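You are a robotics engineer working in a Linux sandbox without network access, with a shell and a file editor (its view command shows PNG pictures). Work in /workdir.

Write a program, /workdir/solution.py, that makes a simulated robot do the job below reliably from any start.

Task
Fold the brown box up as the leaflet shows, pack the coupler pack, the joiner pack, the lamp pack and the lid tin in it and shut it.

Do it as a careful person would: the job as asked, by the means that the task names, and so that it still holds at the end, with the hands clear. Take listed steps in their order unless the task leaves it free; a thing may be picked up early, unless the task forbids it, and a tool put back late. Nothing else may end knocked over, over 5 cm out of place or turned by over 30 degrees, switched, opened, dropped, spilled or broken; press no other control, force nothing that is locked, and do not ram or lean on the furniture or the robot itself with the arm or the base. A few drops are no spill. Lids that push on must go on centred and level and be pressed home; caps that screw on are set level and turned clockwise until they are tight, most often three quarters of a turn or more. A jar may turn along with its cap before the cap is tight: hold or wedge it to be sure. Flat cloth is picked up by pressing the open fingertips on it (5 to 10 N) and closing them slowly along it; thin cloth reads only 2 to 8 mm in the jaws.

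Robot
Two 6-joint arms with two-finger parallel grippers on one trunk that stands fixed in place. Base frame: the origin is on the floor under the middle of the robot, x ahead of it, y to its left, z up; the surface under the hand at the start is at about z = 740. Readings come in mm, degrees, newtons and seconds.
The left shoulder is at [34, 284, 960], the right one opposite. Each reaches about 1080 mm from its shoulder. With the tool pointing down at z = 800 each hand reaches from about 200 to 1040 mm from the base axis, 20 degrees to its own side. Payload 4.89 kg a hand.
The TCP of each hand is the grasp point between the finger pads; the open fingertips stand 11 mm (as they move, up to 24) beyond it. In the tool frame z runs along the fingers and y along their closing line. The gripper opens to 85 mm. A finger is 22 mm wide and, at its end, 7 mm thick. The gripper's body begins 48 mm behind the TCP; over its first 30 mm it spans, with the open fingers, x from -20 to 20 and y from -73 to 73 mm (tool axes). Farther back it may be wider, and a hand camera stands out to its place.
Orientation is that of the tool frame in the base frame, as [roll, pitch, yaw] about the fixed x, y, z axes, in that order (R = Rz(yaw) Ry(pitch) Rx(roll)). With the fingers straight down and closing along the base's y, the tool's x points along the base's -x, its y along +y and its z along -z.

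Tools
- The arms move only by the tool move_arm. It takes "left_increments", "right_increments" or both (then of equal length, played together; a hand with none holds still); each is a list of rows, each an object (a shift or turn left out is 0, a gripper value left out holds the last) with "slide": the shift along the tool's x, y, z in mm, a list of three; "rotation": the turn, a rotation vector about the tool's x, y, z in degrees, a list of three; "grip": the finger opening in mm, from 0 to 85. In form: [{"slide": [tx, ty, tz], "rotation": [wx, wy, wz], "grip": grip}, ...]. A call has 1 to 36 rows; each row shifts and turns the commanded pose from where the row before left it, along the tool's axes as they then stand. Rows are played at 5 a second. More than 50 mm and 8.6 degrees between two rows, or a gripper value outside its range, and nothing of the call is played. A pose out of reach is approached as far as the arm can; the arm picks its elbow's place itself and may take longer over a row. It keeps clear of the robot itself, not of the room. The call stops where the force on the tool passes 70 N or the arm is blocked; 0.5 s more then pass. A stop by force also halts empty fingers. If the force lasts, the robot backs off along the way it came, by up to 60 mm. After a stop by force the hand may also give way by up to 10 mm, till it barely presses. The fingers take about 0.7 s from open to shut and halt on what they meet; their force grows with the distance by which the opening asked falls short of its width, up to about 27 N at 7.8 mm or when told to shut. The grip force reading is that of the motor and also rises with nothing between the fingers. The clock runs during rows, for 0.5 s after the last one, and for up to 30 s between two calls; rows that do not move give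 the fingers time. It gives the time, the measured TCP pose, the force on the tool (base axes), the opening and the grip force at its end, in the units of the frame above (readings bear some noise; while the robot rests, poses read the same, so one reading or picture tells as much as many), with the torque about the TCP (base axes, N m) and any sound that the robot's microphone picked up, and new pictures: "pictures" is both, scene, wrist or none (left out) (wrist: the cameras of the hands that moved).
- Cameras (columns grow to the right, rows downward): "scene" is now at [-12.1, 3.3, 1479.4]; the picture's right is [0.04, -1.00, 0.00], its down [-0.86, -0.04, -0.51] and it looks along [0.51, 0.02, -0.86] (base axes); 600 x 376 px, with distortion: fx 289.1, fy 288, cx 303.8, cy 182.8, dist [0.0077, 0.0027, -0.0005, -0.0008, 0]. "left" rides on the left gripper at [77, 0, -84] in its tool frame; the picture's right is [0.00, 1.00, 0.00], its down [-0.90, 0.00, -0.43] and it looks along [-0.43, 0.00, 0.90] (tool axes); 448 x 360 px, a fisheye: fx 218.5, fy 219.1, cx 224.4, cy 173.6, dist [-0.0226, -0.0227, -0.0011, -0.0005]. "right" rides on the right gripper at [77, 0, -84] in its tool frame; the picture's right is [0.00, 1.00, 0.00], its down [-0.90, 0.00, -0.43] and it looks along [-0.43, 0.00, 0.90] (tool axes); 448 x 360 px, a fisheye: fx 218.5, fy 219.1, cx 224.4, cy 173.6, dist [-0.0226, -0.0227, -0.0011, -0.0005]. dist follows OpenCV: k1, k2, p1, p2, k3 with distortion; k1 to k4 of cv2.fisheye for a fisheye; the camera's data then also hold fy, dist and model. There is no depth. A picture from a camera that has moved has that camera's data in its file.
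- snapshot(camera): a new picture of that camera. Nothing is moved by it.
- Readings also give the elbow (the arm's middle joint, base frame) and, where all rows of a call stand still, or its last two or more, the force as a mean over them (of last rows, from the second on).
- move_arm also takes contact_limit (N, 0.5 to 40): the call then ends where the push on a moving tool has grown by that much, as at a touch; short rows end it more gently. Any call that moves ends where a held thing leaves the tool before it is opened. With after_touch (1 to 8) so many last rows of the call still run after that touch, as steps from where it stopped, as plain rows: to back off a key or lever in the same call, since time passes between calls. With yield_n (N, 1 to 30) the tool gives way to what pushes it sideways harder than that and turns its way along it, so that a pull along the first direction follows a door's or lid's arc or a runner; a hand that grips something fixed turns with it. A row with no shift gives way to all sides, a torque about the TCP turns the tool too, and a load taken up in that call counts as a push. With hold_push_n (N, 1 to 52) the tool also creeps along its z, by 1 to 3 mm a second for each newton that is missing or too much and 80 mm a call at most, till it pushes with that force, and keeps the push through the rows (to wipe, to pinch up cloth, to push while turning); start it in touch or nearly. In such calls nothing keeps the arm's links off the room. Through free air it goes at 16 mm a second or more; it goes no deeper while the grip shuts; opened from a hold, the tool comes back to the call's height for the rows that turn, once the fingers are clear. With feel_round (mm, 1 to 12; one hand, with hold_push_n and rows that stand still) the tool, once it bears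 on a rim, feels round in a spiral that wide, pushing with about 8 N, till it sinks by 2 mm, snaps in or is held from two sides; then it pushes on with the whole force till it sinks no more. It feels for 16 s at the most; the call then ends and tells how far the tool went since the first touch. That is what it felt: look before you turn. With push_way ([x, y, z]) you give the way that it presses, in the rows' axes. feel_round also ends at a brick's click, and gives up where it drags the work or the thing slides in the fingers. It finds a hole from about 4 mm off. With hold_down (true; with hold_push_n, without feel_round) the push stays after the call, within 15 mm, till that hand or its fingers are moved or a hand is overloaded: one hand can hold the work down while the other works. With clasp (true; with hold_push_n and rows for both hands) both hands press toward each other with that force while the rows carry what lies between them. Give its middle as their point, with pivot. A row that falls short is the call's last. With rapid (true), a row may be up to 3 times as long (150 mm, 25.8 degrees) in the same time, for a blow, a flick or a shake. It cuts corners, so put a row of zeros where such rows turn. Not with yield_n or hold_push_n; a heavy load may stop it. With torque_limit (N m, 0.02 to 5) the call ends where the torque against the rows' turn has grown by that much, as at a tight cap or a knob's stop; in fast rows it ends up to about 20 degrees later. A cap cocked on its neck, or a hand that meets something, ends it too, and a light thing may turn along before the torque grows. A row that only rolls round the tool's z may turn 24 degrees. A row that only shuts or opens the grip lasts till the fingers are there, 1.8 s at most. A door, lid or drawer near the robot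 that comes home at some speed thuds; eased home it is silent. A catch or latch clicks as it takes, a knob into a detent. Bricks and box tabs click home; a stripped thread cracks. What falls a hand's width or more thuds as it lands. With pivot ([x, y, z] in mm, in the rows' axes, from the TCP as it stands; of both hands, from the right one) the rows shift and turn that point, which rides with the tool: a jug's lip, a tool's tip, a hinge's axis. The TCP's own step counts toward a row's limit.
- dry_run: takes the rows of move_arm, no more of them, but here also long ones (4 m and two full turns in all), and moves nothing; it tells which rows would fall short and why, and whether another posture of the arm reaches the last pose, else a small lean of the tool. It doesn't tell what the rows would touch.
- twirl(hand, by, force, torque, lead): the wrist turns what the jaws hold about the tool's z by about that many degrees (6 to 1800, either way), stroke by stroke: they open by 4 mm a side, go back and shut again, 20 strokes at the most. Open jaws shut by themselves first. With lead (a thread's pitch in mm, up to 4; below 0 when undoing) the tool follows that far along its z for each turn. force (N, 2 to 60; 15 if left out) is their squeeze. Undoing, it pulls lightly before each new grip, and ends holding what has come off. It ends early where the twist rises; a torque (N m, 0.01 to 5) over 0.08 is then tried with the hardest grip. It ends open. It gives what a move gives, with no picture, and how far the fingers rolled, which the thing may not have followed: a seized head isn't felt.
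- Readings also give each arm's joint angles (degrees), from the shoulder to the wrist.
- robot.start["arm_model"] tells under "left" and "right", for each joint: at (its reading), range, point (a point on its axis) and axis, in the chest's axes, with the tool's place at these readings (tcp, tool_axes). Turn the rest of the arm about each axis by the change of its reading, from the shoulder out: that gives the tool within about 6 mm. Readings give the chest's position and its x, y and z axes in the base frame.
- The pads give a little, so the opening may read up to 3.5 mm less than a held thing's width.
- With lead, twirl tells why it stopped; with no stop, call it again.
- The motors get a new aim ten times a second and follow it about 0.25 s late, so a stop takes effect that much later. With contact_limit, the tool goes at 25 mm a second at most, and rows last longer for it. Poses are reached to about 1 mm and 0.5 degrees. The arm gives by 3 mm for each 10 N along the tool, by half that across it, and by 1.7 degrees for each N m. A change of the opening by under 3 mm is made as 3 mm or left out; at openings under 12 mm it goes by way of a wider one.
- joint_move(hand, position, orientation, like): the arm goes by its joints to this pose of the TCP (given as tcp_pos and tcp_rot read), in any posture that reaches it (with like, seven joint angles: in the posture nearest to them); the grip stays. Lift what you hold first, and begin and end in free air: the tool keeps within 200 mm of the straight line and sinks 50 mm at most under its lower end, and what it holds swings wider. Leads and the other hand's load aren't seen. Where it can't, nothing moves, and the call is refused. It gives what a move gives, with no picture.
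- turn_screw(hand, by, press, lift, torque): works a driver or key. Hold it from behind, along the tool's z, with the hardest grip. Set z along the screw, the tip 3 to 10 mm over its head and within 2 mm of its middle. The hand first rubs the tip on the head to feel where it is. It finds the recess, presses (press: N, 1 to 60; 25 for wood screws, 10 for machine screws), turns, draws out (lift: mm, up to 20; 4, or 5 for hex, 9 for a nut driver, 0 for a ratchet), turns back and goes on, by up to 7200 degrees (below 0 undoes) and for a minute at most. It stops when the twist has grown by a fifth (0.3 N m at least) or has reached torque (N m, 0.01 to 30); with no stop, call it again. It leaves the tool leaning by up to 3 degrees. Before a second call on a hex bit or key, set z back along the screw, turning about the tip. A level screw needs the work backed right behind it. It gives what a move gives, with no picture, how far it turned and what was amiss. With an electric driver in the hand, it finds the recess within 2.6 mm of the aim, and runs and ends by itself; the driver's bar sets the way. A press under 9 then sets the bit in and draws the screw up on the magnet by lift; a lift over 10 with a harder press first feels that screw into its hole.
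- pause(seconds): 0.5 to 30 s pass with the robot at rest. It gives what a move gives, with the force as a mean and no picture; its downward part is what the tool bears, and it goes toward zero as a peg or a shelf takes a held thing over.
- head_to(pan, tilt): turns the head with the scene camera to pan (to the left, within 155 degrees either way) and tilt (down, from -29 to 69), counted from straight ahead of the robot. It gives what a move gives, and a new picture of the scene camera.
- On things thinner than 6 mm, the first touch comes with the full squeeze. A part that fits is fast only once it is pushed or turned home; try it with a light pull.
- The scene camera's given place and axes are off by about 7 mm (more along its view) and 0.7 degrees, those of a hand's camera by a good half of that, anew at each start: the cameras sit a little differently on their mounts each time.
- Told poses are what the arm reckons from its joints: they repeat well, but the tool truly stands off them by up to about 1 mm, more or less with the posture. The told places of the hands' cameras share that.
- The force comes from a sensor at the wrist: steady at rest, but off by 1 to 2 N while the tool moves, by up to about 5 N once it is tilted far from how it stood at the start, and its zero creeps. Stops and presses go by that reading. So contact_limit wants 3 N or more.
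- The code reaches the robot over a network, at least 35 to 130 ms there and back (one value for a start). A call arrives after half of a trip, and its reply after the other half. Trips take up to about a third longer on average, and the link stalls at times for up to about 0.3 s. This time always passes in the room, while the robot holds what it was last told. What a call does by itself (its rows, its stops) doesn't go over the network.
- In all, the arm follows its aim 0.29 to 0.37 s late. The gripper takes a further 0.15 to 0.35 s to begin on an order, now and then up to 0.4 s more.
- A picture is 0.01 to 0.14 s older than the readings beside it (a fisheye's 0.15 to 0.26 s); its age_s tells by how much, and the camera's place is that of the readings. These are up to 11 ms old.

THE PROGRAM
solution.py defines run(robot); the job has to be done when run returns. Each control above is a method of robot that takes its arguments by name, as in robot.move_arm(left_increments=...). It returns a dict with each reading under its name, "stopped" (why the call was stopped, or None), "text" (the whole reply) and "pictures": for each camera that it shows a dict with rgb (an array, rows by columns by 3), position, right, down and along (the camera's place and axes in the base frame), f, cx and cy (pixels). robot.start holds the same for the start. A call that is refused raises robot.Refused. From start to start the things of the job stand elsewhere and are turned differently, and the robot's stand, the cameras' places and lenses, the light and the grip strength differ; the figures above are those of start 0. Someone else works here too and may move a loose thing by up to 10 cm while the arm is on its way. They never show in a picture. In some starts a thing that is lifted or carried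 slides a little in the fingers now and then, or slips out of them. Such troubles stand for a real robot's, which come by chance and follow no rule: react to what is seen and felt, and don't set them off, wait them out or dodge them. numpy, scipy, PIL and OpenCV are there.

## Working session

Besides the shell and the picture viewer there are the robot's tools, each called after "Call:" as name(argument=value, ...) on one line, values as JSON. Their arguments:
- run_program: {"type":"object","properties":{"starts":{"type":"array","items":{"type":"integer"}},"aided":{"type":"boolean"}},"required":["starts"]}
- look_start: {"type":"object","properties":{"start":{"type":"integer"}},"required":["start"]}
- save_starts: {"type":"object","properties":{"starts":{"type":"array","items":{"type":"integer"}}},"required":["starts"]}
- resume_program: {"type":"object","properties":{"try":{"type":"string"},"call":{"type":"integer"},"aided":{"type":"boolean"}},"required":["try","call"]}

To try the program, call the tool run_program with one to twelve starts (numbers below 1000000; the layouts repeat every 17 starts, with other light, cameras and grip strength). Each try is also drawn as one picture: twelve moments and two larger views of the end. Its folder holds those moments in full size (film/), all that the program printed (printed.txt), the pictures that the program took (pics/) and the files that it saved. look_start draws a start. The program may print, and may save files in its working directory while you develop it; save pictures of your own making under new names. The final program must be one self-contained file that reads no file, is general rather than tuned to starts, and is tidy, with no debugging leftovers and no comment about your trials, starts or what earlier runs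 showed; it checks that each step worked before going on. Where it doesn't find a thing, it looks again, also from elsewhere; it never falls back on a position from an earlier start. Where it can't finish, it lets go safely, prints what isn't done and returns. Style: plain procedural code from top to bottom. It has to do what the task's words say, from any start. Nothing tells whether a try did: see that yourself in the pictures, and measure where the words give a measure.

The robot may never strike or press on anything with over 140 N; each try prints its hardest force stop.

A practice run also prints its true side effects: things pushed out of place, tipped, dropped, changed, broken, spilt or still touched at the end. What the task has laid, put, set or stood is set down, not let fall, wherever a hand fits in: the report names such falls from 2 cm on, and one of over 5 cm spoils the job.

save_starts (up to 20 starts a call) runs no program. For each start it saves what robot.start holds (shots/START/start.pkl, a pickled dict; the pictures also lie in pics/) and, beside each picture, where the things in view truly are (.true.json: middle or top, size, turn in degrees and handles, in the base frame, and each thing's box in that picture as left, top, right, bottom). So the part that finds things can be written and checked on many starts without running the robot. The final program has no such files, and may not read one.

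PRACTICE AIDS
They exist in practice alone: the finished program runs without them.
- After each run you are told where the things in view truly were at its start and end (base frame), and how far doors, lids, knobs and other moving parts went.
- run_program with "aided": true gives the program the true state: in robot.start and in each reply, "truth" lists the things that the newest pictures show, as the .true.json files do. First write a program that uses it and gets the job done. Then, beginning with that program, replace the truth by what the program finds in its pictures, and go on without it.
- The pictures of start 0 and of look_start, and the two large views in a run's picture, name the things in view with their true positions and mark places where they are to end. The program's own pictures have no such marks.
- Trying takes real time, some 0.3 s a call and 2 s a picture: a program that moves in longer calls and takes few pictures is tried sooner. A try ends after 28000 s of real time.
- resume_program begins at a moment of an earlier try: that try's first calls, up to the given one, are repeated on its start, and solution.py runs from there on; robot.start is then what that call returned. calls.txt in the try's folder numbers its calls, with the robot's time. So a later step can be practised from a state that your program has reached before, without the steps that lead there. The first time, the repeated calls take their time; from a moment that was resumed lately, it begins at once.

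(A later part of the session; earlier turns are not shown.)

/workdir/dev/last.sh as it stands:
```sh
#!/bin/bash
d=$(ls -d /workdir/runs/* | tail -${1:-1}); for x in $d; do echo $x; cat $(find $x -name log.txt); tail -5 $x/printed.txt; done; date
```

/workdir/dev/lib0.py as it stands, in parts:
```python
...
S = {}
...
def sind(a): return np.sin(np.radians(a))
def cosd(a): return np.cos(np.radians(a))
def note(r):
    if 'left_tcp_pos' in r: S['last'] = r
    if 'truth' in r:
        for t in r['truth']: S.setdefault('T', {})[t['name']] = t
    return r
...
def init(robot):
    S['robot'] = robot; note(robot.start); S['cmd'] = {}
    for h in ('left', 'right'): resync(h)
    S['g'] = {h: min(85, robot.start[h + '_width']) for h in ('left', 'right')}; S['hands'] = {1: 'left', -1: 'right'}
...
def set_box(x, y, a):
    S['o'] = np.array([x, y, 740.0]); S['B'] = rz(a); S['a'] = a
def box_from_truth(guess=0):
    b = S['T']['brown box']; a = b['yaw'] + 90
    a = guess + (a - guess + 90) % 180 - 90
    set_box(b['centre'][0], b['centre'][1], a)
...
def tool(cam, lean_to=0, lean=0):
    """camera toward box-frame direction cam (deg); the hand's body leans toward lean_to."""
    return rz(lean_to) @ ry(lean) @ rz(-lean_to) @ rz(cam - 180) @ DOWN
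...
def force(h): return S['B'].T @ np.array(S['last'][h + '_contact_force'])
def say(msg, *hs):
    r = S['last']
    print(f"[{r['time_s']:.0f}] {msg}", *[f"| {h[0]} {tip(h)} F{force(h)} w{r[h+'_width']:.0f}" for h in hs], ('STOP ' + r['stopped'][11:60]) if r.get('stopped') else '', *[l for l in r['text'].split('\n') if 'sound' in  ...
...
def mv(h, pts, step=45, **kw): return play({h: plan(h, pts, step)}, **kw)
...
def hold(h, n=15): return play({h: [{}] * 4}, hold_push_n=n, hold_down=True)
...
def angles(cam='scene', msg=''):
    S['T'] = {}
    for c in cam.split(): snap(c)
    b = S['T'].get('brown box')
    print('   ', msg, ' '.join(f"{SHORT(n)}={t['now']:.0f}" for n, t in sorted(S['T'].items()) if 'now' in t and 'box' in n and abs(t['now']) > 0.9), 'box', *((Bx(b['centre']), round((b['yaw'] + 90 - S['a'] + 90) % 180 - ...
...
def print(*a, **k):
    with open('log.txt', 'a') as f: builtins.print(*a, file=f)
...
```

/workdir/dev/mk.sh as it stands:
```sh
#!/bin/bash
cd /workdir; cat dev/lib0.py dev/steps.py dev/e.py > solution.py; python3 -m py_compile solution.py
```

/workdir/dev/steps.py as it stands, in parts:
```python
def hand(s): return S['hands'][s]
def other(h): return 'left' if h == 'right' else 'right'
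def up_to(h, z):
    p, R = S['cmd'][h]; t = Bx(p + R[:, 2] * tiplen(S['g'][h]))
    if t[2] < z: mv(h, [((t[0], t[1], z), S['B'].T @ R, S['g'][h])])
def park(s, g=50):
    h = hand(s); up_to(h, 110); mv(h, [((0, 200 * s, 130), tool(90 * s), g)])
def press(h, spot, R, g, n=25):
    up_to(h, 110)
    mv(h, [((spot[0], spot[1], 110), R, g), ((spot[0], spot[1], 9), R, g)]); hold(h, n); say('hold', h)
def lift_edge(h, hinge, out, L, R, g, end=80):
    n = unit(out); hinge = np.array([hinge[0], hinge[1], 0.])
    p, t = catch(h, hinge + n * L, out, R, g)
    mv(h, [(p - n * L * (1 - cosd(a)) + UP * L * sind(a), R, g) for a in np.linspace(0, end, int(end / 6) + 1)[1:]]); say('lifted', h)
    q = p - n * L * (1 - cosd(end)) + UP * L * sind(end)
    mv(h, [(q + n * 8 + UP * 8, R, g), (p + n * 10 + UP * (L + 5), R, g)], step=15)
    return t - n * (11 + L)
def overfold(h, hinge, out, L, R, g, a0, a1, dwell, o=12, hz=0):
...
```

View /workdir/v/a.png

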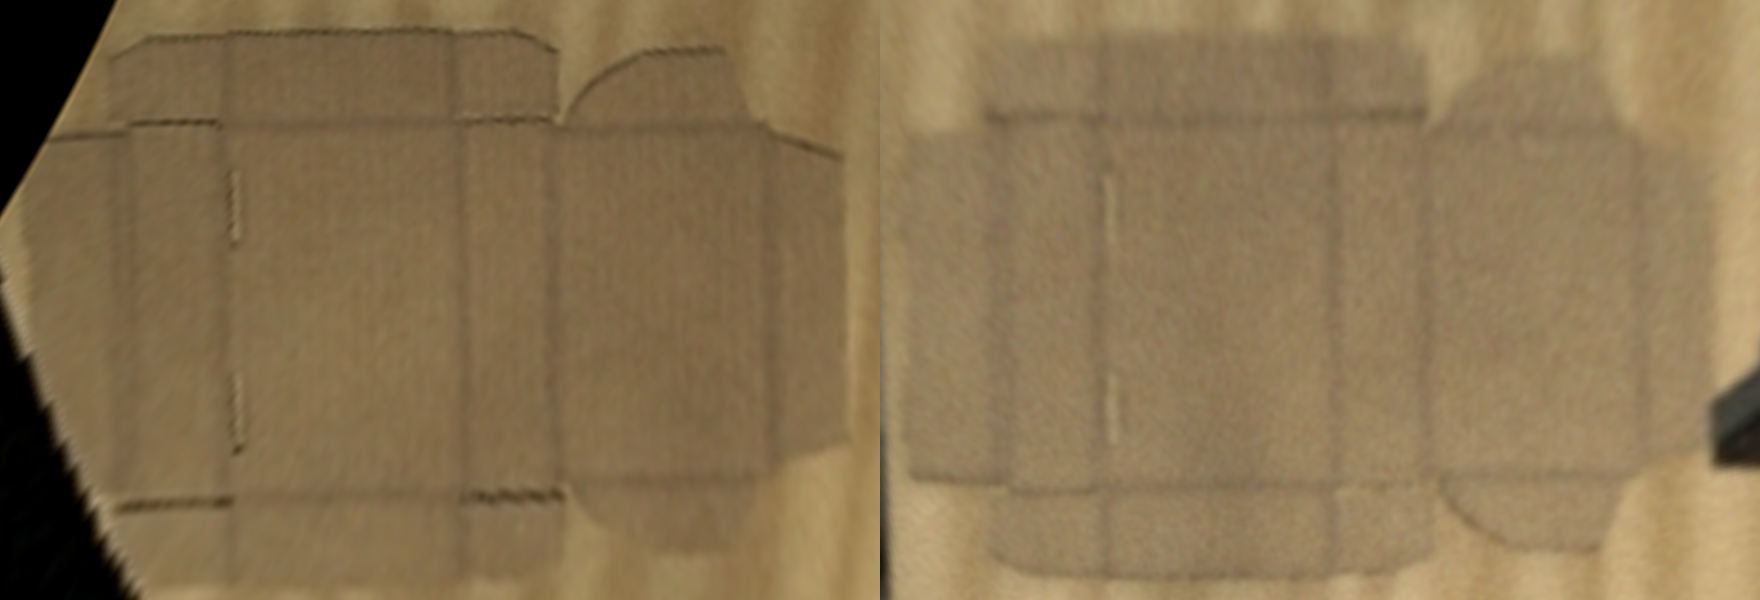

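```bash
cd /workdir && cat >> dev/steps.py <<'EOF'
def fold_wing(s, a1=135):
    h = hand(s); R = tool(90 * s); up_to(h, 110)
    mv(h, [((172, 150 * s, 110), R, 14)])
    hinge = lift_edge(h, (172, 87 * s), 90 * s, 36, R, 14); print('hinge', hinge)
    overfold(h, hinge, 90 * s, 36, R, 14, 38, a1, 3, o=9); angles(h)
def fold_flap(h, a1=170, v=0):
    R = tool(180); up_to(h, 110)
    mv(h, [((265, v, 110), R, 36)])
    hinge = lift_edge(h, (212.4, v), 0, 36.2, R, 36); print('hinge', hinge)
    overfold(h, hinge, 0, 36.2, R, 36, 38, a1, 5, o=9); angles(h)
EOF
cat > dev/e.py <<'EOF'
def run(robot):
    init(robot); box_from_truth(0)
    park(1); press('right', (160, -30), tool(-90, -90, 15), 20); fold_wing(1); park(1); park(-1)
    press('left', (160, 30), tool(90, 90, 15), 20); fold_wing(-1); park(-1); park(1)
    press('left', (150, 20), tool(135, 135, 25), 20); fold_flap('right', v=-20); park(-1); park(1); angles()
EOF
dev/mk.sh
```

```text
(no output)
```

Call:
resume_program(try="022_start0", call=166, aided=true)

```text
start 0: the program ran to its end; ended at 342 s after 54 calls; force stops 0; side effects: none; picture: runs/023_start0/film.png
truly, at the start (base frame, mm): brown box middle [433.0, -70.0, 741.0], turned -86.0 degrees; coupler pack middle [382.0, 185.0, 749.0], turned -80.0 degrees; brown box inside top [435.0, -70.0, 743.0], turned -86.0 degrees; joiner pack middle [504.0, 131.0, 749.0], turned 135.0 degrees; lamp pack middle [571.0, -254.0, 749.0], turned -46.0 degrees; lid tin middle [400.0, -284.0, 749.0], turned 128.0 degrees; folded red t-shirt middle [390.0, -487.0, 771.0], turned 1.0 degrees; brown box left back ear middle [506.0, 49.0, 741.0], turned to 0.0 degrees (shut 90.0, open 0.0); folded red t-shirt middle [397.0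, -477.0, 750.0], turned -1.0 degrees; brown box left lid wing middle [587.0, 44.0, 741.0], turned to 0.0 degrees (shut 90.0, open 0.0); brown box left side middle [426.0, 44.0, 741.0], turned to 0.0 degrees (shut 90.0, open 0.0); brown box right back ear middle [522.0, -178.0, 741.0], turned to 0.0 degrees (shut 90.0, open 0.0); brown box right side middle [441.0, -184.0, 741.0], turned to 0.0 degrees (shut 90.0, open 0.0); brown box right lid wing middle [601.0, -162.0, 741.0], turned to 0.0 degrees (shut 90.0, open 0.0); brown box left front ear middle [341.0, 38.0, 741.0], turned to -0.0 degrees (shut 90.0, open 0.0); brown box right front ear middle [357.0, -189.0, 741.0], turned to -0.0 degrees (shut 90.0, open 0.0)
truly, at the end (base frame, mm): brown box middle [438.0, -71.0, 742.0], turned -86.0 degrees; coupler pack middle [382.0, 185.0, 749.0], turned -80.0 degrees; brown box inside top [440.0, -71.0, 743.0], turned -86.0 degrees; joiner pack middle [504.0, 131.0, 749.0], turned 135.0 degrees; lamp pack middle [571.0, -254.0, 749.0], turned -46.0 degrees; lid tin middle [400.0, -284.0, 749.0], turned 128.0 degrees; brown box right side middle [444.0, -163.0, 764.0], turned to 88.7 degrees (shut 90.0, open 0.0); brown box left side middle [432.0, 21.0, 764.0], turned to 88.7 degrees (shut 90.0, open 0.0); brown box right back ear middle [500.0, -134.0, 765.0], turned to 84.7 degrees (shut 90.0, open 0.0); brown box left back ear middle [489.0, -1.0, 765.0], turned to 91.3 degrees (shut 90.0, open 0.0); brown box wall top middle [382.0, -75.0, 787.0], turned to 78.5 degrees (shut 90.0, open 0.0); brown box right lid wing middle [605.0, -152.0, 757.0], turned to 74.7 degrees (shut 90.0, open 0.0); brown box inner wall middle [386.0, -74.0, 766.0], turned to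 100.4 degrees (shut 90.0, open 0.0); brown box left lid wing middle [593.0, 30.0, 757.0], turned to 74.4 degrees (shut 90.0, open 0.0); brown box front wall middle [379.0, -75.0, 764.0], turned to 89.5 degrees (shut 90.0, open 0.0); folded red t-shirt middle [390.0, -487.0, 771.0], turned 1.0 degrees
truly, parts that move: brown box left back ear turns from 90 (shut) to 0 (open) degrees: 0 at the start, 0 to 91.4 on the way, 91.3 at the end; brown box left lid wing turns from 90 (shut) to 0 (open) degrees: 0 at the start, 0 to 131.7 on the way, 74.4 at the end; brown box left side turns from 90 (shut) to 0 (open) degrees: 0 at the start, 0 to 88.8 on the way, 88.7 at the end; brown box right back ear turns from 90 (shut) to 0 (open) degrees: 0 at the start, 0 to 84.7 on the way, 84.7 at the end; brown box right side turns from 90 (shut) to 0 (open) degrees: 0 at the start, 0 to 88.8 on the way, 88.7 at the end; brown box right lid wing turns from 90 (shut) to 0 (open) degrees: 0 at the start, 0 to 132.2 on the way, 74.7 at the end; brown box left front ear turns from 90 (shut) to 0 (open) degrees: -0 at the start, -0 to 90 on the way, 89.6 at the end; brown box right front ear turns from 90 (shut) to 0 (open) degrees: -0 at the start, -0 to 90 on the way, 89.6 at the end
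```

```bash
cd /workdir && dev/last.sh
```

```text
/workdir/runs/023_start0
[246] hold | r [161.1 -28.9   5.4] F[-5.2 -7.7 23.2] w22 
[250] catch 0 | l [172.1 135.4   0.3] F[1.6 7.8 3.4] w14 
[254] lifted | l [172.1 103.9  37.9] F[-0.2  3.9  7.7] w14 
hinge [172.1  88.4   0.3]
[259] overfolded | l [171.9  81.9  22.9] F[1.3 3.6 2.3] w14 
     IW=100 LBE=91 LLW=74 LS=89 RBE=85 RS=89 box [ 1.  -0.1  2. ] 0.0 0
[277] hold | l [160.2  29.    5. ] F[-2.5  8.2 24.2] w21 
[284] catch 2 | r [ 172.3 -134.9    0.5] F[-1.1 -8.2  5.1] w14 
[287] lifted | r [ 171.8 -102.5   35.4] F[ 0.  -2.8  1.9] w14 
hinge [172.3 -87.9   0.5]
[293] overfolded | r [171.9 -81.4  22.7] F[ 0.5 -2.8  2. ] w14 
     IW=100 LBE=91 LLW=74 LS=89 RBE=85 RLW=75 RS=89 box [ 0.9 -1.1  2. ] 0.0 0
[310] hold | l [152.5  17.6   7.1] F[-5.4  5.5 21.1] w20 
[317] catch 0 | r [263.3 -19.9   0.4] F[13.9 -0.7  2. ] w36 
[320] lifted | r [230.7 -20.5  38.2] F[ 3.9 -0.4  6.5] w36 
hinge [216.1 -19.9   0.4]
[326] overfolded | r [200.6 -19.4   9.2] F[ 0.3 -0.2  4.9] w36 
     LBE=91 LLW=74 LS=89 flap=98 RBE=85 RLW=75 RS=89 box [ 2.9 -2.2  2. ] 0.0 0
     FW=90 IW=100 LBE=91 LLW=74 LS=89 RBE=85 RLW=75 RS=89 WT=78 box [ 2.9 -2.2  2. ] 0.0 0
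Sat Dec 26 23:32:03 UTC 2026
```

```bash
cd /workdir && cat >> dev/steps.py <<'EOF'
def lid_at(b, l, r, lean, v=0, gap=0, g=0):
    t = b + l
    p = np.array([59.3 + 45 * cosd(b), 1.5 + 45 * sind(b)]) + r * np.array([cosd(t), sind(t)]) + (1.5 + gap) * np.array([sind(t), -cosd(t)])
    if r < 0: p = np.array([59.3, 1.5]) + (45 + r) * np.array([cosd(b), sind(b)]) + (1.5 + gap) * np.array([sind(b), -cosd(b)])
    if t < 90 - lean: p = p + (108 - r) * (np.array([cosd(t), sind(t)]) - np.array([sind(lean), cosd(lean)]))
    p = p + 11 * np.array([cosd(lean), -sind(lean)])
    return np.array([p[0], v, p[1]]), tool(180, 0, lean), g
def back_up(h, v=0, debug=False):
    R = tool(180); up_to(h, 110)
    mv(h, [((240, v, 110), R, 36)])
    hinge = lift_edge(h, (104.3, v), 0, 109.6, R, 36, end=55); print('hinge', hinge); angles(h)
    p, R, g = lid_at(0, 25, 88, 30, v, 0, 36)
    mv(h, [(p + [25, 0, 60], R, g), (p + [25, 0, 0], R, g)])
    path = [(0, 30, 88), (5, 36, 88), (12, 42, 88), (22, 44, 85), (35, 44, 70), (48, 44, 50), (60, 42, 30), (70, 40, 15), (80, 38, 8), (89, 36, 5)]
    if debug:
        for k in range(0, 10, 2):
            mv(h, [lid_at(*x, 30, v, 0, 36) for x in path[k:k + 2]], step=12); say(f'{path[k+1]}', h); angles(h)
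    else:
        mv(h, [lid_at(*x, 30, v, 0, 36) for x in path], step=12); say('back up', h)
    note(S['robot'].pause(seconds=3))
    mv(h, [lid_at(b, 33, 5, 30, v, 0, 36) for b in (80, 70, 60, 50, 40)] + [lid_at(40, 33, 60, 30, v, 20, 36)]); angles(h + ' scene')
def shut(h, v=0):
    mv(h, [lid_at(50, 33, 75, 20, v, 20)])
    for b, l, lean in [(60, 40, 20), (72, 46, 20), (82, 50, 20), (86, 56, 18), (86, 64, 14), (85, 72, 10), (85, 80, 7), (86, 86, 4), (89, 88, 0), (90, 90, 0), (90, 92, 0)]:
        mv(h, [lid_at(b, l, 75, lean, v)], step=5); say(f'{b} {l}', h); angles(h + ' ' + other(h))
        if force(h)[2] > 25: break
EOF
cat > dev/e.py <<'EOF'
def run(robot):
    init(robot); set_box(438, -71, 4)
    press('left', (-15, 25), tool(135, 135, 22), 0); back_up('right', -15, True)
    R = tool(180, 180, 25); up_to('left', 90)
    mv('left', [((-61, 25, 90), R, 0), ((-61, 25, 54), R, 0)])
    for z in (51, 49, 47, 45, 43):
        mv('left', [((-61, 25, z), R, 0)]); say('corner', 'left')
        if force('left')[2] > 12: break
    shut('right', -15)
    park(1); angles('right scene'); up_to('right', 120); angles('right scene')
    note(robot.pause(seconds=10)); park(-1); angles('right scene')
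EOF
dev/mk.sh; tail -1 runs/023_start0/calls.txt
```

```text
220 342.0 s snapshot
```

Call:
resume_program(try="023_start0", call=220, aided=true)

```text
start 0: the program ran to its end; ended at 421 s after 77 calls; force stops 0; side effects: none; picture: runs/024_start0/film.png
truly, at the start (base frame, mm): brown box middle [433.0, -70.0, 741.0], turned -86.0 degrees; coupler pack middle [382.0, 185.0, 749.0], turned -80.0 degrees; brown box inside top [435.0, -70.0, 743.0], turned -86.0 degrees; joiner pack middle [504.0, 131.0, 749.0], turned 135.0 degrees; lamp pack middle [571.0, -254.0, 749.0], turned -46.0 degrees; lid tin middle [400.0, -284.0, 749.0], turned 128.0 degrees; folded red t-shirt middle [390.0, -487.0, 771.0], turned 1.0 degrees; brown box left back ear middle [506.0, 49.0, 741.0], turned to 0.0 degrees (shut 90.0, open 0.0); folded red t-shirt middle [397.0, -477.0, 750.0], turned -1.0 degrees; brown box left lid wing middle [587.0, 44.0, 741.0], turned to 0.0 degrees (shut 90.0, open 0.0); brown box left side middle [426.0, 44.0, 741.0], turned to 0.0 degrees (shut 90.0, open 0.0); brown box right back ear middle [522.0, -178.0, 741.0], turned to 0.0 degrees (shut 90.0, open 0.0); brown box right side middle [441.0, -184.0, 741.0], turned to 0.0 degrees (shut 90.0, open 0.0); brown box right lid wing middle [601.0, -162.0, 741.0], turned to 0.0 degrees (shut 90.0, open 0.0); brown box left front ear middle [341.0, 38.0, 741.0], turned to -0.0 degrees (shut 90.0, open 0.0); brown box right front ear middle [357.0, -189.0, 741.0], turned to -0.0 degrees (shut 90.0, open 0.0)
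truly, at the end (base frame, mm): brown box middle [436.0, -73.0, 741.0], turned -87.0 degrees; coupler pack middle [382.0, 185.0, 749.0], turned -80.0 degrees; brown box inside top [438.0, -73.0, 743.0], turned -87.0 degrees; joiner pack middle [504.0, 131.0, 749.0], turned 135.0 degrees; lamp pack middle [571.0, -254.0, 749.0], turned -46.0 degrees; lid tin middle [400.0, -284.0, 749.0], turned 128.0 degrees; brown box right side middle [442.0, -165.0, 764.0], turned to 88.6 degrees (shut 90.0, open 0.0); brown box left side middle [431.0, 19.0, 764.0], turned to 88.6 degrees (shut 90.0, open 0.0); brown box right lid wing middle [551.0, -162.0, 801.0], turned to 59.6 degrees (shut 90.0, open 0.0); brown box left lid wing middle [541.0, 29.0, 801.0], turned to 59.4 degrees (shut 90.0, open 0.0); brown box right back ear middle [498.0, -136.0, 765.0], turned to 84.7 degrees (shut 90.0, open 0.0); brown box left back ear middle [488.0, -3.0, 765.0], turned to 91.3 degrees (shut 90.0, open 0.0); brown box wall top middle [381.0, -76.0, 787.0], turned to 78.5 degrees (shut 90.0, open 0.0); brown box lid flap middle [558.0, -66.0, 848.0], turned to 97.8 degrees (shut 90.0, open 0.0); brown box inner wall middle [384.0, -76.0, 766.0], turned to 100.4 degrees (shut 90.0, open 0.0); brown box front wall middle [377.0, -76.0, 764.0], turned to 89.5 degrees (shut 90.0, open 0.0)
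truly, parts that move: brown box left back ear turns from 90 (shut) to 0 (open) degrees: 0 at the start, 0 to 91.4 on the way, 91.3 at the end; brown box left lid wing turns from 90 (shut) to 0 (open) degrees: 0 at the start, 0 to 131.7 on the way, 59.4 at the end; brown box left side turns from 90 (shut) to 0 (open) degrees: 0 at the start, 0 to 88.8 on the way, 88.6 at the end; brown box right back ear turns from 90 (shut) to 0 (open) degrees: 0 at the start, 0 to 84.7 on the way, 84.7 at the end; brown box right side turns from 90 (shut) to 0 (open) degrees: 0 at the start, 0 to 88.8 on the way, 88.6 at the end; brown box right lid wing turns from 90 (shut) to 0 (open) degrees: 0 at the start, 0 to 132.2 on the way, 59.6 at the end; brown box left front ear turns from 90 (shut) to 0 (open) degrees: -0 at the start, -0 to 90.7 on the way, 89.6 at the end; brown box right front ear turns from 90 (shut) to 0 (open) degrees: -0 at the start, -0 to 89.6 on the way, 89.6 at the end
```

```bash
cd /workdir && dev/last.sh
```

```text
/workdir/runs/024_start0
[346] hold | l [-13.6  23.8  10.9] F[-0.7  5.7 22.2] w0 
[354] catch 1 | r [223.8 -15.1   0.5] F[7.4 0.1 1.5] w35 
[357] lifted | r [176.  -14.9  91. ] F[ 3.9 -0.9  3.3] w35 
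hinge [103.2 -15.1   0.5]
     FW=90 IW=100 LBE=91 LFE=90 LS=89 flap=98 RBE=85 RS=89 WT=78 box [-1.1 -0.9  1. ] -1.0 0
[362] (5, 36, 88) | r [185.9 -15.5  52.1] F[ 1.1  0.6 -0.5] w35 
     FW=90 IW=100 LBE=91 LFE=90 LS=89 lid=34 flap=98 RFE=90 RLW=75 WT=78 box [-1.1 -0.9  1. ] -1.0 0
[364] (22, 44, 85) | r [146.7 -14.8  89.4] F[ 1.9  0.3 -1. ] w35 
     FW=90 IW=100 LBE=91 LFE=90 LS=89 lid=52 flap=98 RFE=90 RLW=75 WT=78 box [-1.1 -0.9  1. ] -1.0 0
[366] (48, 44, 50) | r [ 98.8 -14.9  80.2] F[1.8 1.  1.5] w35 
     BW=9 FW=90 IW=100 LBE=91 LFE=90 LS=89 lid=92 flap=98 RLW=75 WT=78 box [-1.1 -0.9  1. ] -1.0 0
[368] (70, 40, 15) | r [ 81.1 -15.1  54. ] F[1.7 0.4 2.7] w35 
     BW=4 FW=90 IW=100 LBE=91 LFE=90 LS=89 lid=118 flap=98 RBE=85 WT=78 box [-1.1 -0.9  1. ] -1.0 0
[369] (89, 36, 5) | r [ 73.5 -14.8  48.8] F[13.   0.2  6.1] w36 
     BW=4 FW=90 IW=100 LBE=91 LFE=90 LS=89 lid=125 flap=98 RBE=85 WT=78 box [-1.1 -1.9  1. ] -1.0 0
     FW=90 IW=100 LBE=91 LFE=90 LS=89 lid=70 flap=98 RFE=90 RLW=60 WT=78 box [-2.1 -1.9  1. ] -1.0 0
[379] corner | l [-61.2  24.6  51.2] F[ 1.1 -0.1  0.7] w0 
[380] corner | l [-61.2  24.7  49.4] F[1.2 0.3 0.7] w0 
[381] corner | l [-61.1  24.7  47.6] F[1.  0.3 1.6] w0 
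[382] corner | l [-61.2  24.7  47.5] F[0.4 1.4 5.1] w0 
[382] corner | l [-61.1  24.8  47.3] F[0.5 3.1 9.5] w0 
[387] 60 40 | r [ 80.2 -15.3 110.8] F[0.6 0.2 0.5] w0 
     BW=3 FW=90 IW=100 LFE=90 LLW=59 LS=89 lid=98 flap=98 RBE=85 RLW=60 WT=78 box [-2.1 -1.9  1. ] -1.0 0
[389] 72 46 | r [ 49.1 -15.6 107.2] F[1.2 0.4 0.9] w0 
     BW=4 FW=90 IW=100 LBE=91 LS=89 lid=110 flap=98 RBE=85 RLW=60 WT=78 box [-2.1 -1.9  1. ] -1.0 0
[391] 82 50 | r [ 26.4 -14.4  98.6] F[0.7 0.4 1. ] w0 
     BW=2 FW=90 IW=100 LBE=91 LS=89 lid=70 flap=98 RBE=85 RLW=60 WT=78 box [-2.1 -1.9  1. ] -1.0 0
[393] 86 56 | r [ 14.4 -15.   90.2] F[0.9 0.6 0.2] w0 
     BW=2 FW=90 IW=100 LBE=91 LS=89 lid=70 flap=98 RBE=85 RS=89 WT=78 box [-2.1 -1.9  1. ] -1.0 0
[394] 86 64 | r [  8.5 -15.2  82.6] F[0.2 0.5 0.2] w0 
     BW=2 FW=90 IW=100 LBE=91 LS=89 lid=70 flap=98 RBE=85 RS=89 WT=78 box [-2.1 -1.9  1. ] -1.0 0
[395] 85 72 | r [  5.4 -15.4  75.2] F[0.1 0.5 0.9] w0 
     BW=2 FW=90 IW=100 LBE=91 LS=89 lid=70 flap=98 RBE=85 RS=89 WT=78 box [-2.1 -1.9  1. ] -1.0 0
[397] 85 80 | r [  1.6 -15.2  66. ] F[ 0.1 -0.4  0.6] w0 
     BW=2 FW=90 IW=100 LBE=91 LS=89 lid=70 flap=98 RBE=85 RS=89 WT=78 box [-2.1 -1.9  1. ] -1.0 0
[398] 86 86 | r [ -0.8 -15.1  58. ] F[-0.1  0.4  0.9] w0 
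     BW=2 FW=90 IW=100 LBE=91 LS=89 lid=70 flap=98 RBE=85 RS=89 WT=78 box [-2.1 -1.9  1. ] -1.0 0
[399] 89 88 | r [ -3.9 -15.   52.5] F[ 1.2 -0.6  2.1] w0 
     BW=1 FW=90 IW=100 LBE=91 LS=89 lid=70 flap=98 RBE=85 RS=89 WT=78 box [-2.1 -1.9  1. ] -1.0 0
[400] 90 90 | r [ -4.9 -15.   48.4] F[ 1.5 -1.5  3.5] w0 
     BW=1 FW=90 IW=100 LBE=91 LS=89 lid=69 flap=98 RBE=85 RS=89 WT=78 box [-2.1 -1.9  1. ] -1.0 0
[401] 90 92 | r [ -4.7 -15.1  46.7] F[ 1.4 -1.5  3.7] w0 
     BW=1 FW=90 IW=100 LBE=91 LS=89 lid=69 flap=98 RBE=85 RS=89 WT=78 box [-2.1 -1.9  1. ] -1.0 0
     BW=1 FW=90 IW=100 LBE=91 LS=89 lid=69 flap=98 RBE=85 RS=89 WT=78 box [-2.1 -1.9  1. ] -1.0 0
     FW=90 IW=100 LBE=91 LS=89 lid=69 flap=98 RBE=85 RLW=60 RS=89 WT=78 box [-2.1 -1.9  1. ] -1.0 0
     FW=90 IW=100 LBE=91 LLW=59 LS=89 flap=98 RBE=85 RLW=60 RS=89 WT=78 box [-2.1 -1.9  1. ] -1.0 0
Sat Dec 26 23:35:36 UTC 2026
```

```bash
cd /workdir && python3 - <<'EOF'
s=open('dev/steps.py').read()
s=s[:s.index('def back_up')]
s+='''def back_up(h, v=0, debug=False):
    R = tool(180); up_to(h, 110)
    mv(h, [((240, v, 110), R, 36)])
    hinge = lift_edge(h, (59.3, v), 0, 154.6, R, 36, end=84); print('hinge', hinge); angles(h + ' scene')
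def shut(h, v=0, r=80):
    mv(h, [lid_at(48, 0, 92, 25, v, 20)])
    for b, l, rr, lean in [(60, 0, 92, 25), (75, 0, 88, 25), (90, 0, r, 25), (90, 15, r, 20), (90, 30, r, 20), (90, 45, r, 20), (88, 56, r, 18), (86, 64, r, 14), (85, 72, r, 10), (85, 80, r, 7), (86, 86, r, 4), (89, 88, r, 0), (90, 90, r, 0), (90, 92, r, 0), (90, 94, r, 0)]:
        mv(h, [lid_at(b, l, rr, lean, v)], step=5); say(f'{b} {l}', h, other(h)); angles(h + ' ' + other(h))
        if force(h)[2] > 25: break
'''
open('dev/steps.py','w').write(s)
EOF
cat > dev/e.py <<'EOF'
def run(robot):
    init(robot); set_box(438, -71, 4)
    press('left', (-15, 25), tool(135, 135, 22), 0); back_up('right', -15, True)
    R = tool(180, 180, 25); up_to('left', 90); box_from_truth()
    mv('left', [((-61, 25, 90), R, 0), ((-61, 25, 54), R, 0)])
    for z in (46, 43, 41, 39, 37):
        mv('left', [((-61, 25, z), R, 0)]); say('corner', 'left')
        if force('left')[2] > 20: break
    shut('right', -15)
    park(1); angles('right scene'); up_to('right', 120); angles('right scene')
    note(robot.pause(seconds=10)); park(-1); angles('right scene')
EOF
dev/mk.sh
```

```text
(no output)
```

Call:
resume_program(try="023_start0", call=220, aided=true)

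```text
start 0: the program ran to its end; ended at 415 s after 75 calls; force stops 0; side effects: none; picture: runs/025_start0/film.png
truly, at the start (base frame, mm): brown box middle [433.0, -70.0, 741.0], turned -86.0 degrees; coupler pack middle [382.0, 185.0, 749.0], turned -80.0 degrees; brown box inside top [435.0, -70.0, 743.0], turned -86.0 degrees; joiner pack middle [504.0, 131.0, 749.0], turned 135.0 degrees; lamp pack middle [571.0, -254.0, 749.0], turned -46.0 degrees; lid tin middle [400.0, -284.0, 749.0], turned 128.0 degrees; folded red t-shirt middle [390.0, -487.0, 771.0], turned 1.0 degrees; brown box left back ear middle [506.0, 49.0, 741.0], turned to 0.0 degrees (shut 90.0, open 0.0); folded red t-shirt middle [397.0, -477.0, 750.0], turned -1.0 degrees; brown box left lid wing middle [587.0, 44.0, 741.0], turned to 0.0 degrees (shut 90.0, open 0.0); brown box left side middle [426.0, 44.0, 741.0], turned to 0.0 degrees (shut 90.0, open 0.0); brown box right back ear middle [522.0, -178.0, 741.0], turned to 0.0 degrees (shut 90.0, open 0.0); brown box right side middle [441.0, -184.0, 741.0], turned to 0.0 degrees (shut 90.0, open 0.0); brown box right lid wing middle [601.0, -162.0, 741.0], turned to 0.0 degrees (shut 90.0, open 0.0); brown box left front ear middle [341.0, 38.0, 741.0], turned to -0.0 degrees (shut 90.0, open 0.0); brown box right front ear middle [357.0, -189.0, 741.0], turned to -0.0 degrees (shut 90.0, open 0.0)
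truly, at the end (base frame, mm): brown box middle [438.0, -73.0, 741.0], turned -86.0 degrees; coupler pack middle [382.0, 185.0, 749.0], turned -80.0 degrees; brown box inside top [440.0, -73.0, 743.0], turned -86.0 degrees; joiner pack middle [504.0, 131.0, 749.0], turned 135.0 degrees; lamp pack middle [571.0, -254.0, 749.0], turned -46.0 degrees; lid tin middle [400.0, -284.0, 749.0], turned 128.0 degrees; brown box right side middle [444.0, -165.0, 764.0], turned to 88.6 degrees (shut 90.0, open 0.0); brown box left side middle [432.0, 19.0, 764.0], turned to 88.6 degrees (shut 90.0, open 0.0); brown box right back ear middle [499.0, -136.0, 765.0], turned to 88.1 degrees (shut 90.0, open 0.0); brown box right lid wing middle [580.0, -155.0, 809.0], turned to 74.6 degrees (shut 90.0, open 0.0); brown box left back ear middle [489.0, -3.0, 765.0], turned to 91.3 degrees (shut 90.0, open 0.0); brown box left lid wing middle [568.0, 27.0, 809.0], turned to 74.3 degrees (shut 90.0, open 0.0); brown box wall top middle [382.0, -76.0, 787.0], turned to 78.4 degrees (shut 90.0, open 0.0); brown box inner wall middle [386.0, -76.0, 766.0], turned to 100.5 degrees (shut 90.0, open 0.0); brown box front wall middle [379.0, -76.0, 764.0], turned to 89.5 degrees (shut 90.0, open 0.0); folded red t-shirt middle [390.0, -487.0, 771.0], turned 1.0 degrees
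truly, parts that move: brown box left back ear turns from 90 (shut) to 0 (open) degrees: 0 at the start, 0 to 91.3 on the way, 91.3 at the end; brown box left lid wing turns from 90 (shut) to 0 (open) degrees: 0 at the start, 0 to 74.4 on the way, 74.3 at the end; brown box left side turns from 90 (shut) to 0 (open) degrees: 0 at the start, 0 to 88.7 on the way, 88.6 at the end; brown box right back ear turns from 90 (shut) to 0 (open) degrees: 0 at the start, 0 to 88.2 on the way, 88.1 at the end; brown box right side turns from 90 (shut) to 0 (open) degrees: 0 at the start, 0 to 88.7 on the way, 88.6 at the end; brown box right lid wing turns from 90 (shut) to 0 (open) degrees: 0 at the start, 0 to 74.7 on the way, 74.6 at the end; brown box left front ear turns from 90 (shut) to 0 (open) degrees: -0 at the start, -0 to -0 on the way, -0 at the end; brown box right front ear turns from 90 (shut) to 0 (open) degrees: -0 at the start, -0 to 89.6 on the way, 89.6 at the end
```

```bash
cd /workdir && dev/last.sh | sed -e 's/FW=90 IW=100//; s/[LR][BF]E=[0-9]* //g; s/WT=78//'
```

```text
/workdir/runs/025_start0
[346] hold | l [-12.1  23.7   7.5] F[ 3.1  2.5 14.3] w0 
[355] catch 1 | r [223.4 -15.2   0.6] F[ 9.3 -0.1  2. ] w35 
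[358] lifted | r [ 82.8 -15.3 153. ] F[1.1 0.5 0.8] w35 
hinge [ 57.8 -15.2   0.6]
     BW=25  LS=89 flap=98 RS=89  box [-1.1 -0.9  1. ] -1.0 0
[365] corner | l [-60.1  24.5  47.1] F[0.7 0.1 3.6] w0 
[366] corner | l [-60.   24.5  46.8] F[ 0.3 -0.9  8.6] w0 
[367] corner | l [-60.8  24.   46.6] F[-0.3  0.3 13.4] w0 
[368] corner | l [-60.8  24.   46.5] F[-0.   1.  16.4] w0 
[369] corner | l [-60.7  24.   46.4] F[-0.   2.2 21. ] w0 
[373] 60 0 | r [152.7 -14.2 104.1] F[1.7 0.3 0.8] w0 | l [-61.5  24.1  46.5] F[-0.4  0.6  2.5] w0 STOP row 8 (right hand): the held thing left the tool;
      LLW=74 LS=89 lid=5 flap=121 RLW=75  box [0. 0. 1.] -1.0 0
[376] 75 0 | r [104.8 -15.4 124.1] F[1.  0.9 0.3] w0 | l [-61.   24.1  46.8] F[0.7 0.3 2.6] w0 
     BW=30  LLW=74 LS=89 lid=5 flap=98 RLW=75  box [0. 0. 1.] -1.0 0
[378] 90 0 | r [ 70.6 -15.1 122. ] F[1.1 1.1 0.6] w0 | l [-61.   24.1  46.8] F[0.9 0.6 1.9] w0 
     BW=30  LLW=74 LS=89 lid=5 flap=98 RLW=75  box [0. 0. 1.] -1.0 0
[380] 90 15 | r [ 50.5 -15.4 120.3] F[0.7 0.8 0.6] w0 | l [-61.   24.1  46.8] F[ 0.6 -0.   2.6] w0 
     BW=30  LS=89 lid=5 flap=98 RLW=75  box [0. 0. 1.] -1.0 0
[383] 90 30 | r [ 31.2 -15.  113.3] F[0.4 0.5 0. ] w0 | l [-61.   24.1  46.8] F[0.6 0.8 2. ] w0 
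     BW=30  LS=89 lid=5 flap=98 RLW=75  box [0. 0. 1.] -1.0 0
[385] 90 45 | r [ 14.5 -15.2 100.7] F[0.3 0.3 0.5] w0 | l [-61.   24.1  46.8] F[0.1 0.2 2.5] w0 
     BW=30  LS=89 lid=5 RLW=75 RS=89  box [0. 0. 1.] -1.0 0
[386] 88 56 | r [  7.4 -15.1  91.5] F[0.4 0.7 0.9] w0 | l [-61.   24.1  46.8] F[0.8 0.1 1.7] w0 
     BW=30  LS=89 lid=5 RLW=75 RS=89  box [0. 0. 1.] -1.0 0
[387] 86 64 | r [  4.4 -15.2  85.2] F[0.5 1.  0.7] w0 | l [-61.   24.1  46.8] F[0.5 0.4 2.3] w0 
     BW=30  LS=89 lid=5 RLW=75 RS=89  box [0. 0. 1.] -1.0 0
[388] 85 72 | r [  1.8 -15.2  77.8] F[-0.1  0.4  0.6] w0 | l [-61.   24.1  46.8] F[0.3 0.5 2.3] w0 
     BW=30  LS=89 lid=5 RLW=75 RS=89  box [0. 0. 1.] -1.0 0
[390] 85 80 | r [ -2.2 -15.1  67.1] F[0.5 0.2 1.2] w0 | l [-61.   24.1  46.8] F[0.8 0.6 1.9] w0 
     BW=30  LS=89 lid=5 RLW=75 RS=89  box [0. 0. 1.] -1.0 0
[391] 86 86 | r [ -5.8 -14.8  58.5] F[ 0.3 -0.1  1. ] w0 | l [-61.   24.1  46.8] F[0.2 0.3 1.6] w0 
     BW=30  LS=89 lid=5 RLW=75 RS=89  box [0. 0. 1.] -1.0 0
[392] 89 88 | r [ -8.6 -15.2  53. ] F[ 3.7 -0.8  3.3] w0 | l [-61.4  24.1  46.4] F[-1.9  1.3  0.4] w0 
     BW=30  LS=89 lid=5 RLW=75 RS=89  box [0. 0. 1.] -1.0 0
[393] 90 90 | r [ -9.1 -15.4  48.7] F[ 2.  -1.4  0.9] w0 | l [-61.2  24.3  46.5] F[-0.8  1.7  0.4] w0 
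     BW=30  LS=89 lid=5 RLW=75 RS=89  box [ 1.  -0.1  1. ] -1.0 0
[394] 90 92 | r [-10.1 -15.8  46.2] F[ 2.4 -2.5  3.4] w0 | l [-61.2  24.4  46.3] F[-1.4  2.8 -0.1] w0 
     BW=30  LS=89 lid=5 RLW=75 RS=89  box [ 0.9 -1.1  1. ] 0.0 0
[395] 90 94 | r [ -9.9 -15.3  43.2] F[ 1.5 -3.7  5.2] w0 | l [-61.   24.4  46.1] F[-1.2  3.1 -0.3] w0 
     BW=30  LS=89 lid=4 RLW=75 RS=89  box [ 0.9 -1.1  1. ] 0.0 0
     BW=30  LS=89 lid=4 RLW=75 RS=89  box [ 0.9 -1.1  1. ] 0.0 0
     BW=30  LS=89 lid=4 flap=98 RS=89  box [ 0.9 -1.1  1. ] 0.0 0
      LLW=74 LS=89 RLW=75 RS=89  box [ 0.9 -1.1  1. ] 0.0 0
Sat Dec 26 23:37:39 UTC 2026
```

```bash
cd /workdir && python3 - <<'EOF'
s=open('dev/steps.py').read()
s=s[:s.index('def back_up')]
s+='''def back_up(h, v=0, debug=False):
    R = tool(180); up_to(h, 110)
    mv(h, [((240, v, 110), R, 36)])
    hinge = lift_edge(h, (59.3, v), 0, 154.6, R, 36, end=50); print('hinge', hinge); angles(h)
    p, R, g = lid_at(15, 0, 92, 25, v, 0, 36)
    mv(h, [((240, v, 130), R, g), (p + [15, 0, 0], R, g)])
    mv(h, [lid_at(b, 0, 92, 25, v, 0, 36) for b in range(15, 91, 5)]); say('back up', h); angles(h)
    note(S['robot'].pause(seconds=3))
    mv(h, [lid_at(b, 0, 92, 25, v, 0, 36) for b in range(85, 39, -5)]); angles(h + ' scene')
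def shut(h, v=0, r=80):
    mv(h, [lid_at(40, 0, 92, 25, v, 0, 0)])
    for b, l, rr, lean in [(60, 0, 92, 25), (75, 0, 88, 25), (90, 0, r, 25), (90, 15, r, 20), (90, 30, r, 20), (90, 45, r, 20), (88, 56, r, 18), (86, 64, r, 14), (85, 72, r, 10), (85, 80, r, 7), (86, 86, r, 4), (89, 88, r, 0), (90, 90, r, 0), (90, 92, r, 0), (90, 94, r, 0)]:
        mv(h, [lid_at(b, l, rr, lean, v)], step=5); say(f'{b} {l}', h, other(h)); angles(h + ' ' + other(h))
        if force(h)[2] > 25: break
'''
open('dev/steps.py','w').write(s)
EOF
cat > dev/e.py <<'EOF'
def run(robot):
    init(robot); set_box(438, -71, 4)
    press('left', (5, 10), tool(180, 180, 20), 20); back_up('right', -15, True)
    R = tool(180, 180, 25); up_to('left', 90); box_from_truth()
    mv('left', [((-61, 25, 90), R, 0), ((-61, 25, 52), R, 0)]); hold('left', 20); say('corner', 'left')
    shut('right', -15)
    park(1); angles('right scene'); up_to('right', 120); angles('right scene')
    note(robot.pause(seconds=10)); park(-1); angles('right scene')
EOF
dev/mk.sh
```

```text
(no output)
```

Call:
resume_program(try="023_start0", call=220, aided=true)

```text
start 0: the program ran to its end; ended at 412 s after 55 calls; force stops 0; side effects: none; picture: runs/026_start0/film.png
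truly, at the start (base frame, mm): brown box middle [433.0, -70.0, 741.0], turned -86.0 degrees; coupler pack middle [382.0, 185.0, 749.0], turned -80.0 degrees; brown box inside top [435.0, -70.0, 743.0], turned -86.0 degrees; joiner pack middle [504.0, 131.0, 749.0], turned 135.0 degrees; lamp pack middle [571.0, -254.0, 749.0], turned -46.0 degrees; lid tin middle [400.0, -284.0, 749.0], turned 128.0 degrees; folded red t-shirt middle [390.0, -487.0, 771.0], turned 1.0 degrees; brown box left back ear middle [506.0, 49.0, 741.0], turned to 0.0 degrees (shut 90.0, open 0.0); folded red t-shirt middle [397.0, -477.0, 750.0], turned -1.0 degrees; brown box left lid wing middle [587.0, 44.0, 741.0], turned to 0.0 degrees (shut 90.0, open 0.0); brown box left side middle [426.0, 44.0, 741.0], turned to 0.0 degrees (shut 90.0, open 0.0); brown box right back ear middle [522.0, -178.0, 741.0], turned to 0.0 degrees (shut 90.0, open 0.0); brown box right side middle [441.0, -184.0, 741.0], turned to 0.0 degrees (shut 90.0, open 0.0); brown box right lid wing middle [601.0, -162.0, 741.0], turned to 0.0 degrees (shut 90.0, open 0.0); brown box left front ear middle [341.0, 38.0, 741.0], turned to -0.0 degrees (shut 90.0, open 0.0); brown box right front ear middle [357.0, -189.0, 741.0], turned to -0.0 degrees (shut 90.0, open 0.0)
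truly, at the end (base frame, mm): brown box middle [335.0, -22.0, 741.0], turned -116.0 degrees; coupler pack middle [382.0, 185.0, 749.0], turned -80.0 degrees; brown box inside top [337.0, -22.0, 743.0], turned -116.0 degrees; joiner pack middle [504.0, 131.0, 749.0], turned 135.0 degrees; lamp pack middle [571.0, -254.0, 749.0], turned -46.0 degrees; lid tin middle [400.0, -284.0, 749.0], turned 128.0 degrees; brown box left lid wing middle [458.0, 21.0, 834.0], turned to 72.6 degrees (shut 90.0, open 0.0); brown box left side middle [375.0, 61.0, 764.0], turned to 88.4 degrees (shut 90.0, open 0.0); brown box right lid wing middle [379.0, -145.0, 834.0], turned to 72.8 degrees (shut 90.0, open 0.0); brown box left back ear middle [413.0, 15.0, 765.0], turned to 91.4 degrees (shut 90.0, open 0.0); brown box lid flap middle [431.0, -68.0, 881.0], turned to 98.5 degrees (shut 90.0, open 0.0); brown box lid middle [431.0, -68.0, 827.0], turned to 21.1 degrees (shut 90.0, open 0.0); brown box wall top middle [284.0, 2.0, 787.0], turned to 75.8 degrees (shut 90.0, open 0.0); brown box back wall middle [402.0, -54.0, 759.0], turned to 49.5 degrees (shut 90.0, open 0.0); brown box right back ear middle [357.0, -106.0, 765.0], turned to 89.6 degrees (shut 90.0, open 0.0); brown box front wall middle [282.0, 4.0, 764.0], turned to 89.6 degrees (shut 90.0, open 0.0)
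truly, parts that move: brown box left back ear turns from 90 (shut) to 0 (open) degrees: 0 at the start, 0 to 102.9 on the way, 91.4 at the end; brown box left lid wing turns from 90 (shut) to 0 (open) degrees: 0 at the start, 0 to 74.4 on the way, 72.6 at the end; brown box left side turns from 90 (shut) to 0 (open) degrees: 0 at the start, 0 to 88.7 on the way, 88.4 at the end; brown box right back ear turns from 90 (shut) to 0 (open) degrees: 0 at the start, 0 to 104.6 on the way, 89.6 at the end; brown box right side turns from 90 (shut) to 0 (open) degrees: 0 at the start, 0 to 88.7 on the way, 88.4 at the end; brown box right lid wing turns from 90 (shut) to 0 (open) degrees: 0 at the start, 0 to 74.7 on the way, 72.8 at the end; brown box left front ear turns from 90 (shut) to 0 (open) degrees: -0 at the start, -0 to 90.8 on the way, 90.8 at the end; brown box right front ear turns from 90 (shut) to 0 (open) degrees: -0 at the start, -0 to 90.8 on the way, 90.8 at the end
```

```bash
cd /workdir && dev/last.sh | sed -e 's/FW=90 IW=100//; s/[LR][BF]E=[0-9]* //g; s/WT=78//'
```

```text
/workdir/runs/026_start0
[347] hold | l [7.5 9.7 6.1] F[-7.3  1.8 21.3] w21 
[354] catch 0 | r [226.2 -14.3   0.8] F[8.8 0.5 0.7] w35 
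[357] lifted | r [168.5 -14.7 118.2] F[2.4 0.3 1.4] w35 
hinge [ 60.6 -14.3   0.8]
     BW=9  LS=89 RS=89  box [ 1.9 -1.1  1. ] 0.0 0
[365] back up | r [ 70.9 -14.7 133.8] F[ 1.7  1.1 -0.2] w35 
     BW=81  LS=89 lid=15 flap=98 RLW=75  box [ 2.9 -1.2  1. ] 0.0 0
     BW=40  LS=89 lid=6 flap=98  box [ 2.9 -1.2  1. ] 0.0 0
[375] corner | l [-57.3  24.6  47.6] F[-4.9  3.3 18.2] w0 
[379] 60 0 | r [139.4 -15.  114.4] F[0.9 1.  0.2] w0 | l [-56.9  24.4  47.6] F[-5.3  4.  19.6] w0 
     BW=56 FW=91 IW=101 LLW=74 LS=89 lid=7 flap=98 RLW=75  box [ 0.9 -1.1  1. ] 0.0 0
[382] 75 0 | r [105.6 -14.8 125.8] F[1.1 0.4 0. ] w0 | l [-56.5  24.3  47.5] F[-5.2  3.9 19.5] w0 
     BW=70 FW=91 IW=101 LLW=74 LS=89 lid=9 flap=98 RLW=75  box [ 0.9 -1.1  1. ] 0.0 0
[385] 90 0 | r [ 69.9 -15.1 121.8] F[1.1 0.5 0.6] w0 | l [-56.4  24.2  47.5] F[-4.6  3.4 19.3] w0 
     BW=84 FW=91 IW=101 LLW=74 LS=89 lid=11 flap=98 RLW=75  box [ 0.9 -1.1  1. ] 0.0 0
[387] 90 15 | r [ 49.8 -14.7 120.8] F[1.7 0.5 0.2] w0 | l [-56.4  24.1  47.5] F[-4.4  3.2 19.1] w0 
     BW=91 FW=91 IW=101 LLW=74 LS=89 lid=16 flap=98 RLW=75  box [ 0.9 -1.1  2. ] 0.0 0
[388] 90 30 | r [ 30.6 -14.6 113.1] F[2.3 0.1 0.6] w0 | l [-56.5  24.2  47.5] F[-4.4  2.  19. ] w0 
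     BW=91 FW=91 IW=101 LLW=74 LS=89 lid=30 flap=98 RLW=75  box [ 1.9 -1.1  2. ] 0.0 0
[390] 90 45 | r [ 15.4 -15.2 102.3] F[4.9 0.  5.3] w0 | l [-56.4  24.1  47.5] F[-4.   1.5 18.6] w0 
     BW=91 FW=91 IW=101 LLW=74 LS=89 lid=43 flap=98 RLW=74 RS=89  box [ 1.9 -1.1  2. ] 0.0 0
[392] 88 56 | r [ 14.9 -15.1 101.8] F[16.5 -2.2 24. ] w0 | l [-56.3  24.   47.4] F[-6.   1.9 19.4] w0 
     BW=91 FW=91 IW=101 LLW=74 LS=89 lid=43 flap=98 RLW=74 RS=89  box [ 0.9 -1.1  2. ] 0.0 0
[393] 86 64 | r [ 14.6 -15.3 102.2] F[21.7 -2.9 39.3] w0 | l [-56.4  24.2  47.4] F[-5.4  1.7 18.6] w0 
     BW=91 FW=91 IW=101 LLW=73 LS=88 lid=43 flap=98 RLW=73 RS=88  box [ 0.9 -1.1  1. ] 0.0 0
     BW=55 LLW=73 LS=88 lid=22 flap=99 RLW=73 RS=88 WT=76 box [-100.3   54.3    1. ] -28.0 0
     BW=52 LLW=73 LS=88 lid=21 flap=98 RLW=73 RS=88 WT=76 box [-103.2   55.5    1. ] -29.0 0
     BW=50 FW=90 LLW=73 LS=88 lid=21 flap=98 RLW=73 WT=76 box [-103.2   55.5    1. ] -29.0 0
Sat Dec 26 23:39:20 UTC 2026
```

```bash
cd /workdir && python3 - <<'EOF'
s=open('dev/steps.py').read()
s=s.replace("def fold_wing(s, a1=135)","def fold_wing(s, a1=168)")
s=s.replace("        if force(h)[2] > 25: break\n","        if force(h)[2] > 15: break\n")
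open('dev/steps.py','w').write(s)
EOF
cat > dev/e.py <<'EOF'
def run(robot):
    init(robot); box_from_truth(0)
    park(1); press('right', (160, -30), tool(-90, -90, 15), 20); fold_wing(1); park(1); park(-1)
    press('left', (160, 30), tool(90, 90, 15), 20); fold_wing(-1); park(-1); park(1)
    press('left', (140, 10), tool(180, 180, 20), 20); fold_flap('right', v=-20); park(-1); angles(); box_from_truth()
    press('left', (5, 10), tool(180, 180, 20), 20); back_up('right', -15, True)
    R = tool(180, 180, 25); up_to('left', 90); box_from_truth()
    mv('left', [((-63, 25, 90), R, 0), ((-63, 25, 52), R, 0)]); hold('left', 20); say('corner', 'left')
    shut('right', -15)
    up_to('right', 140); angles('right scene')
    note(robot.pause(seconds=10)); park(-1); park(1); angles('right scene')
EOF
dev/mk.sh
```

```text
(no output)
```

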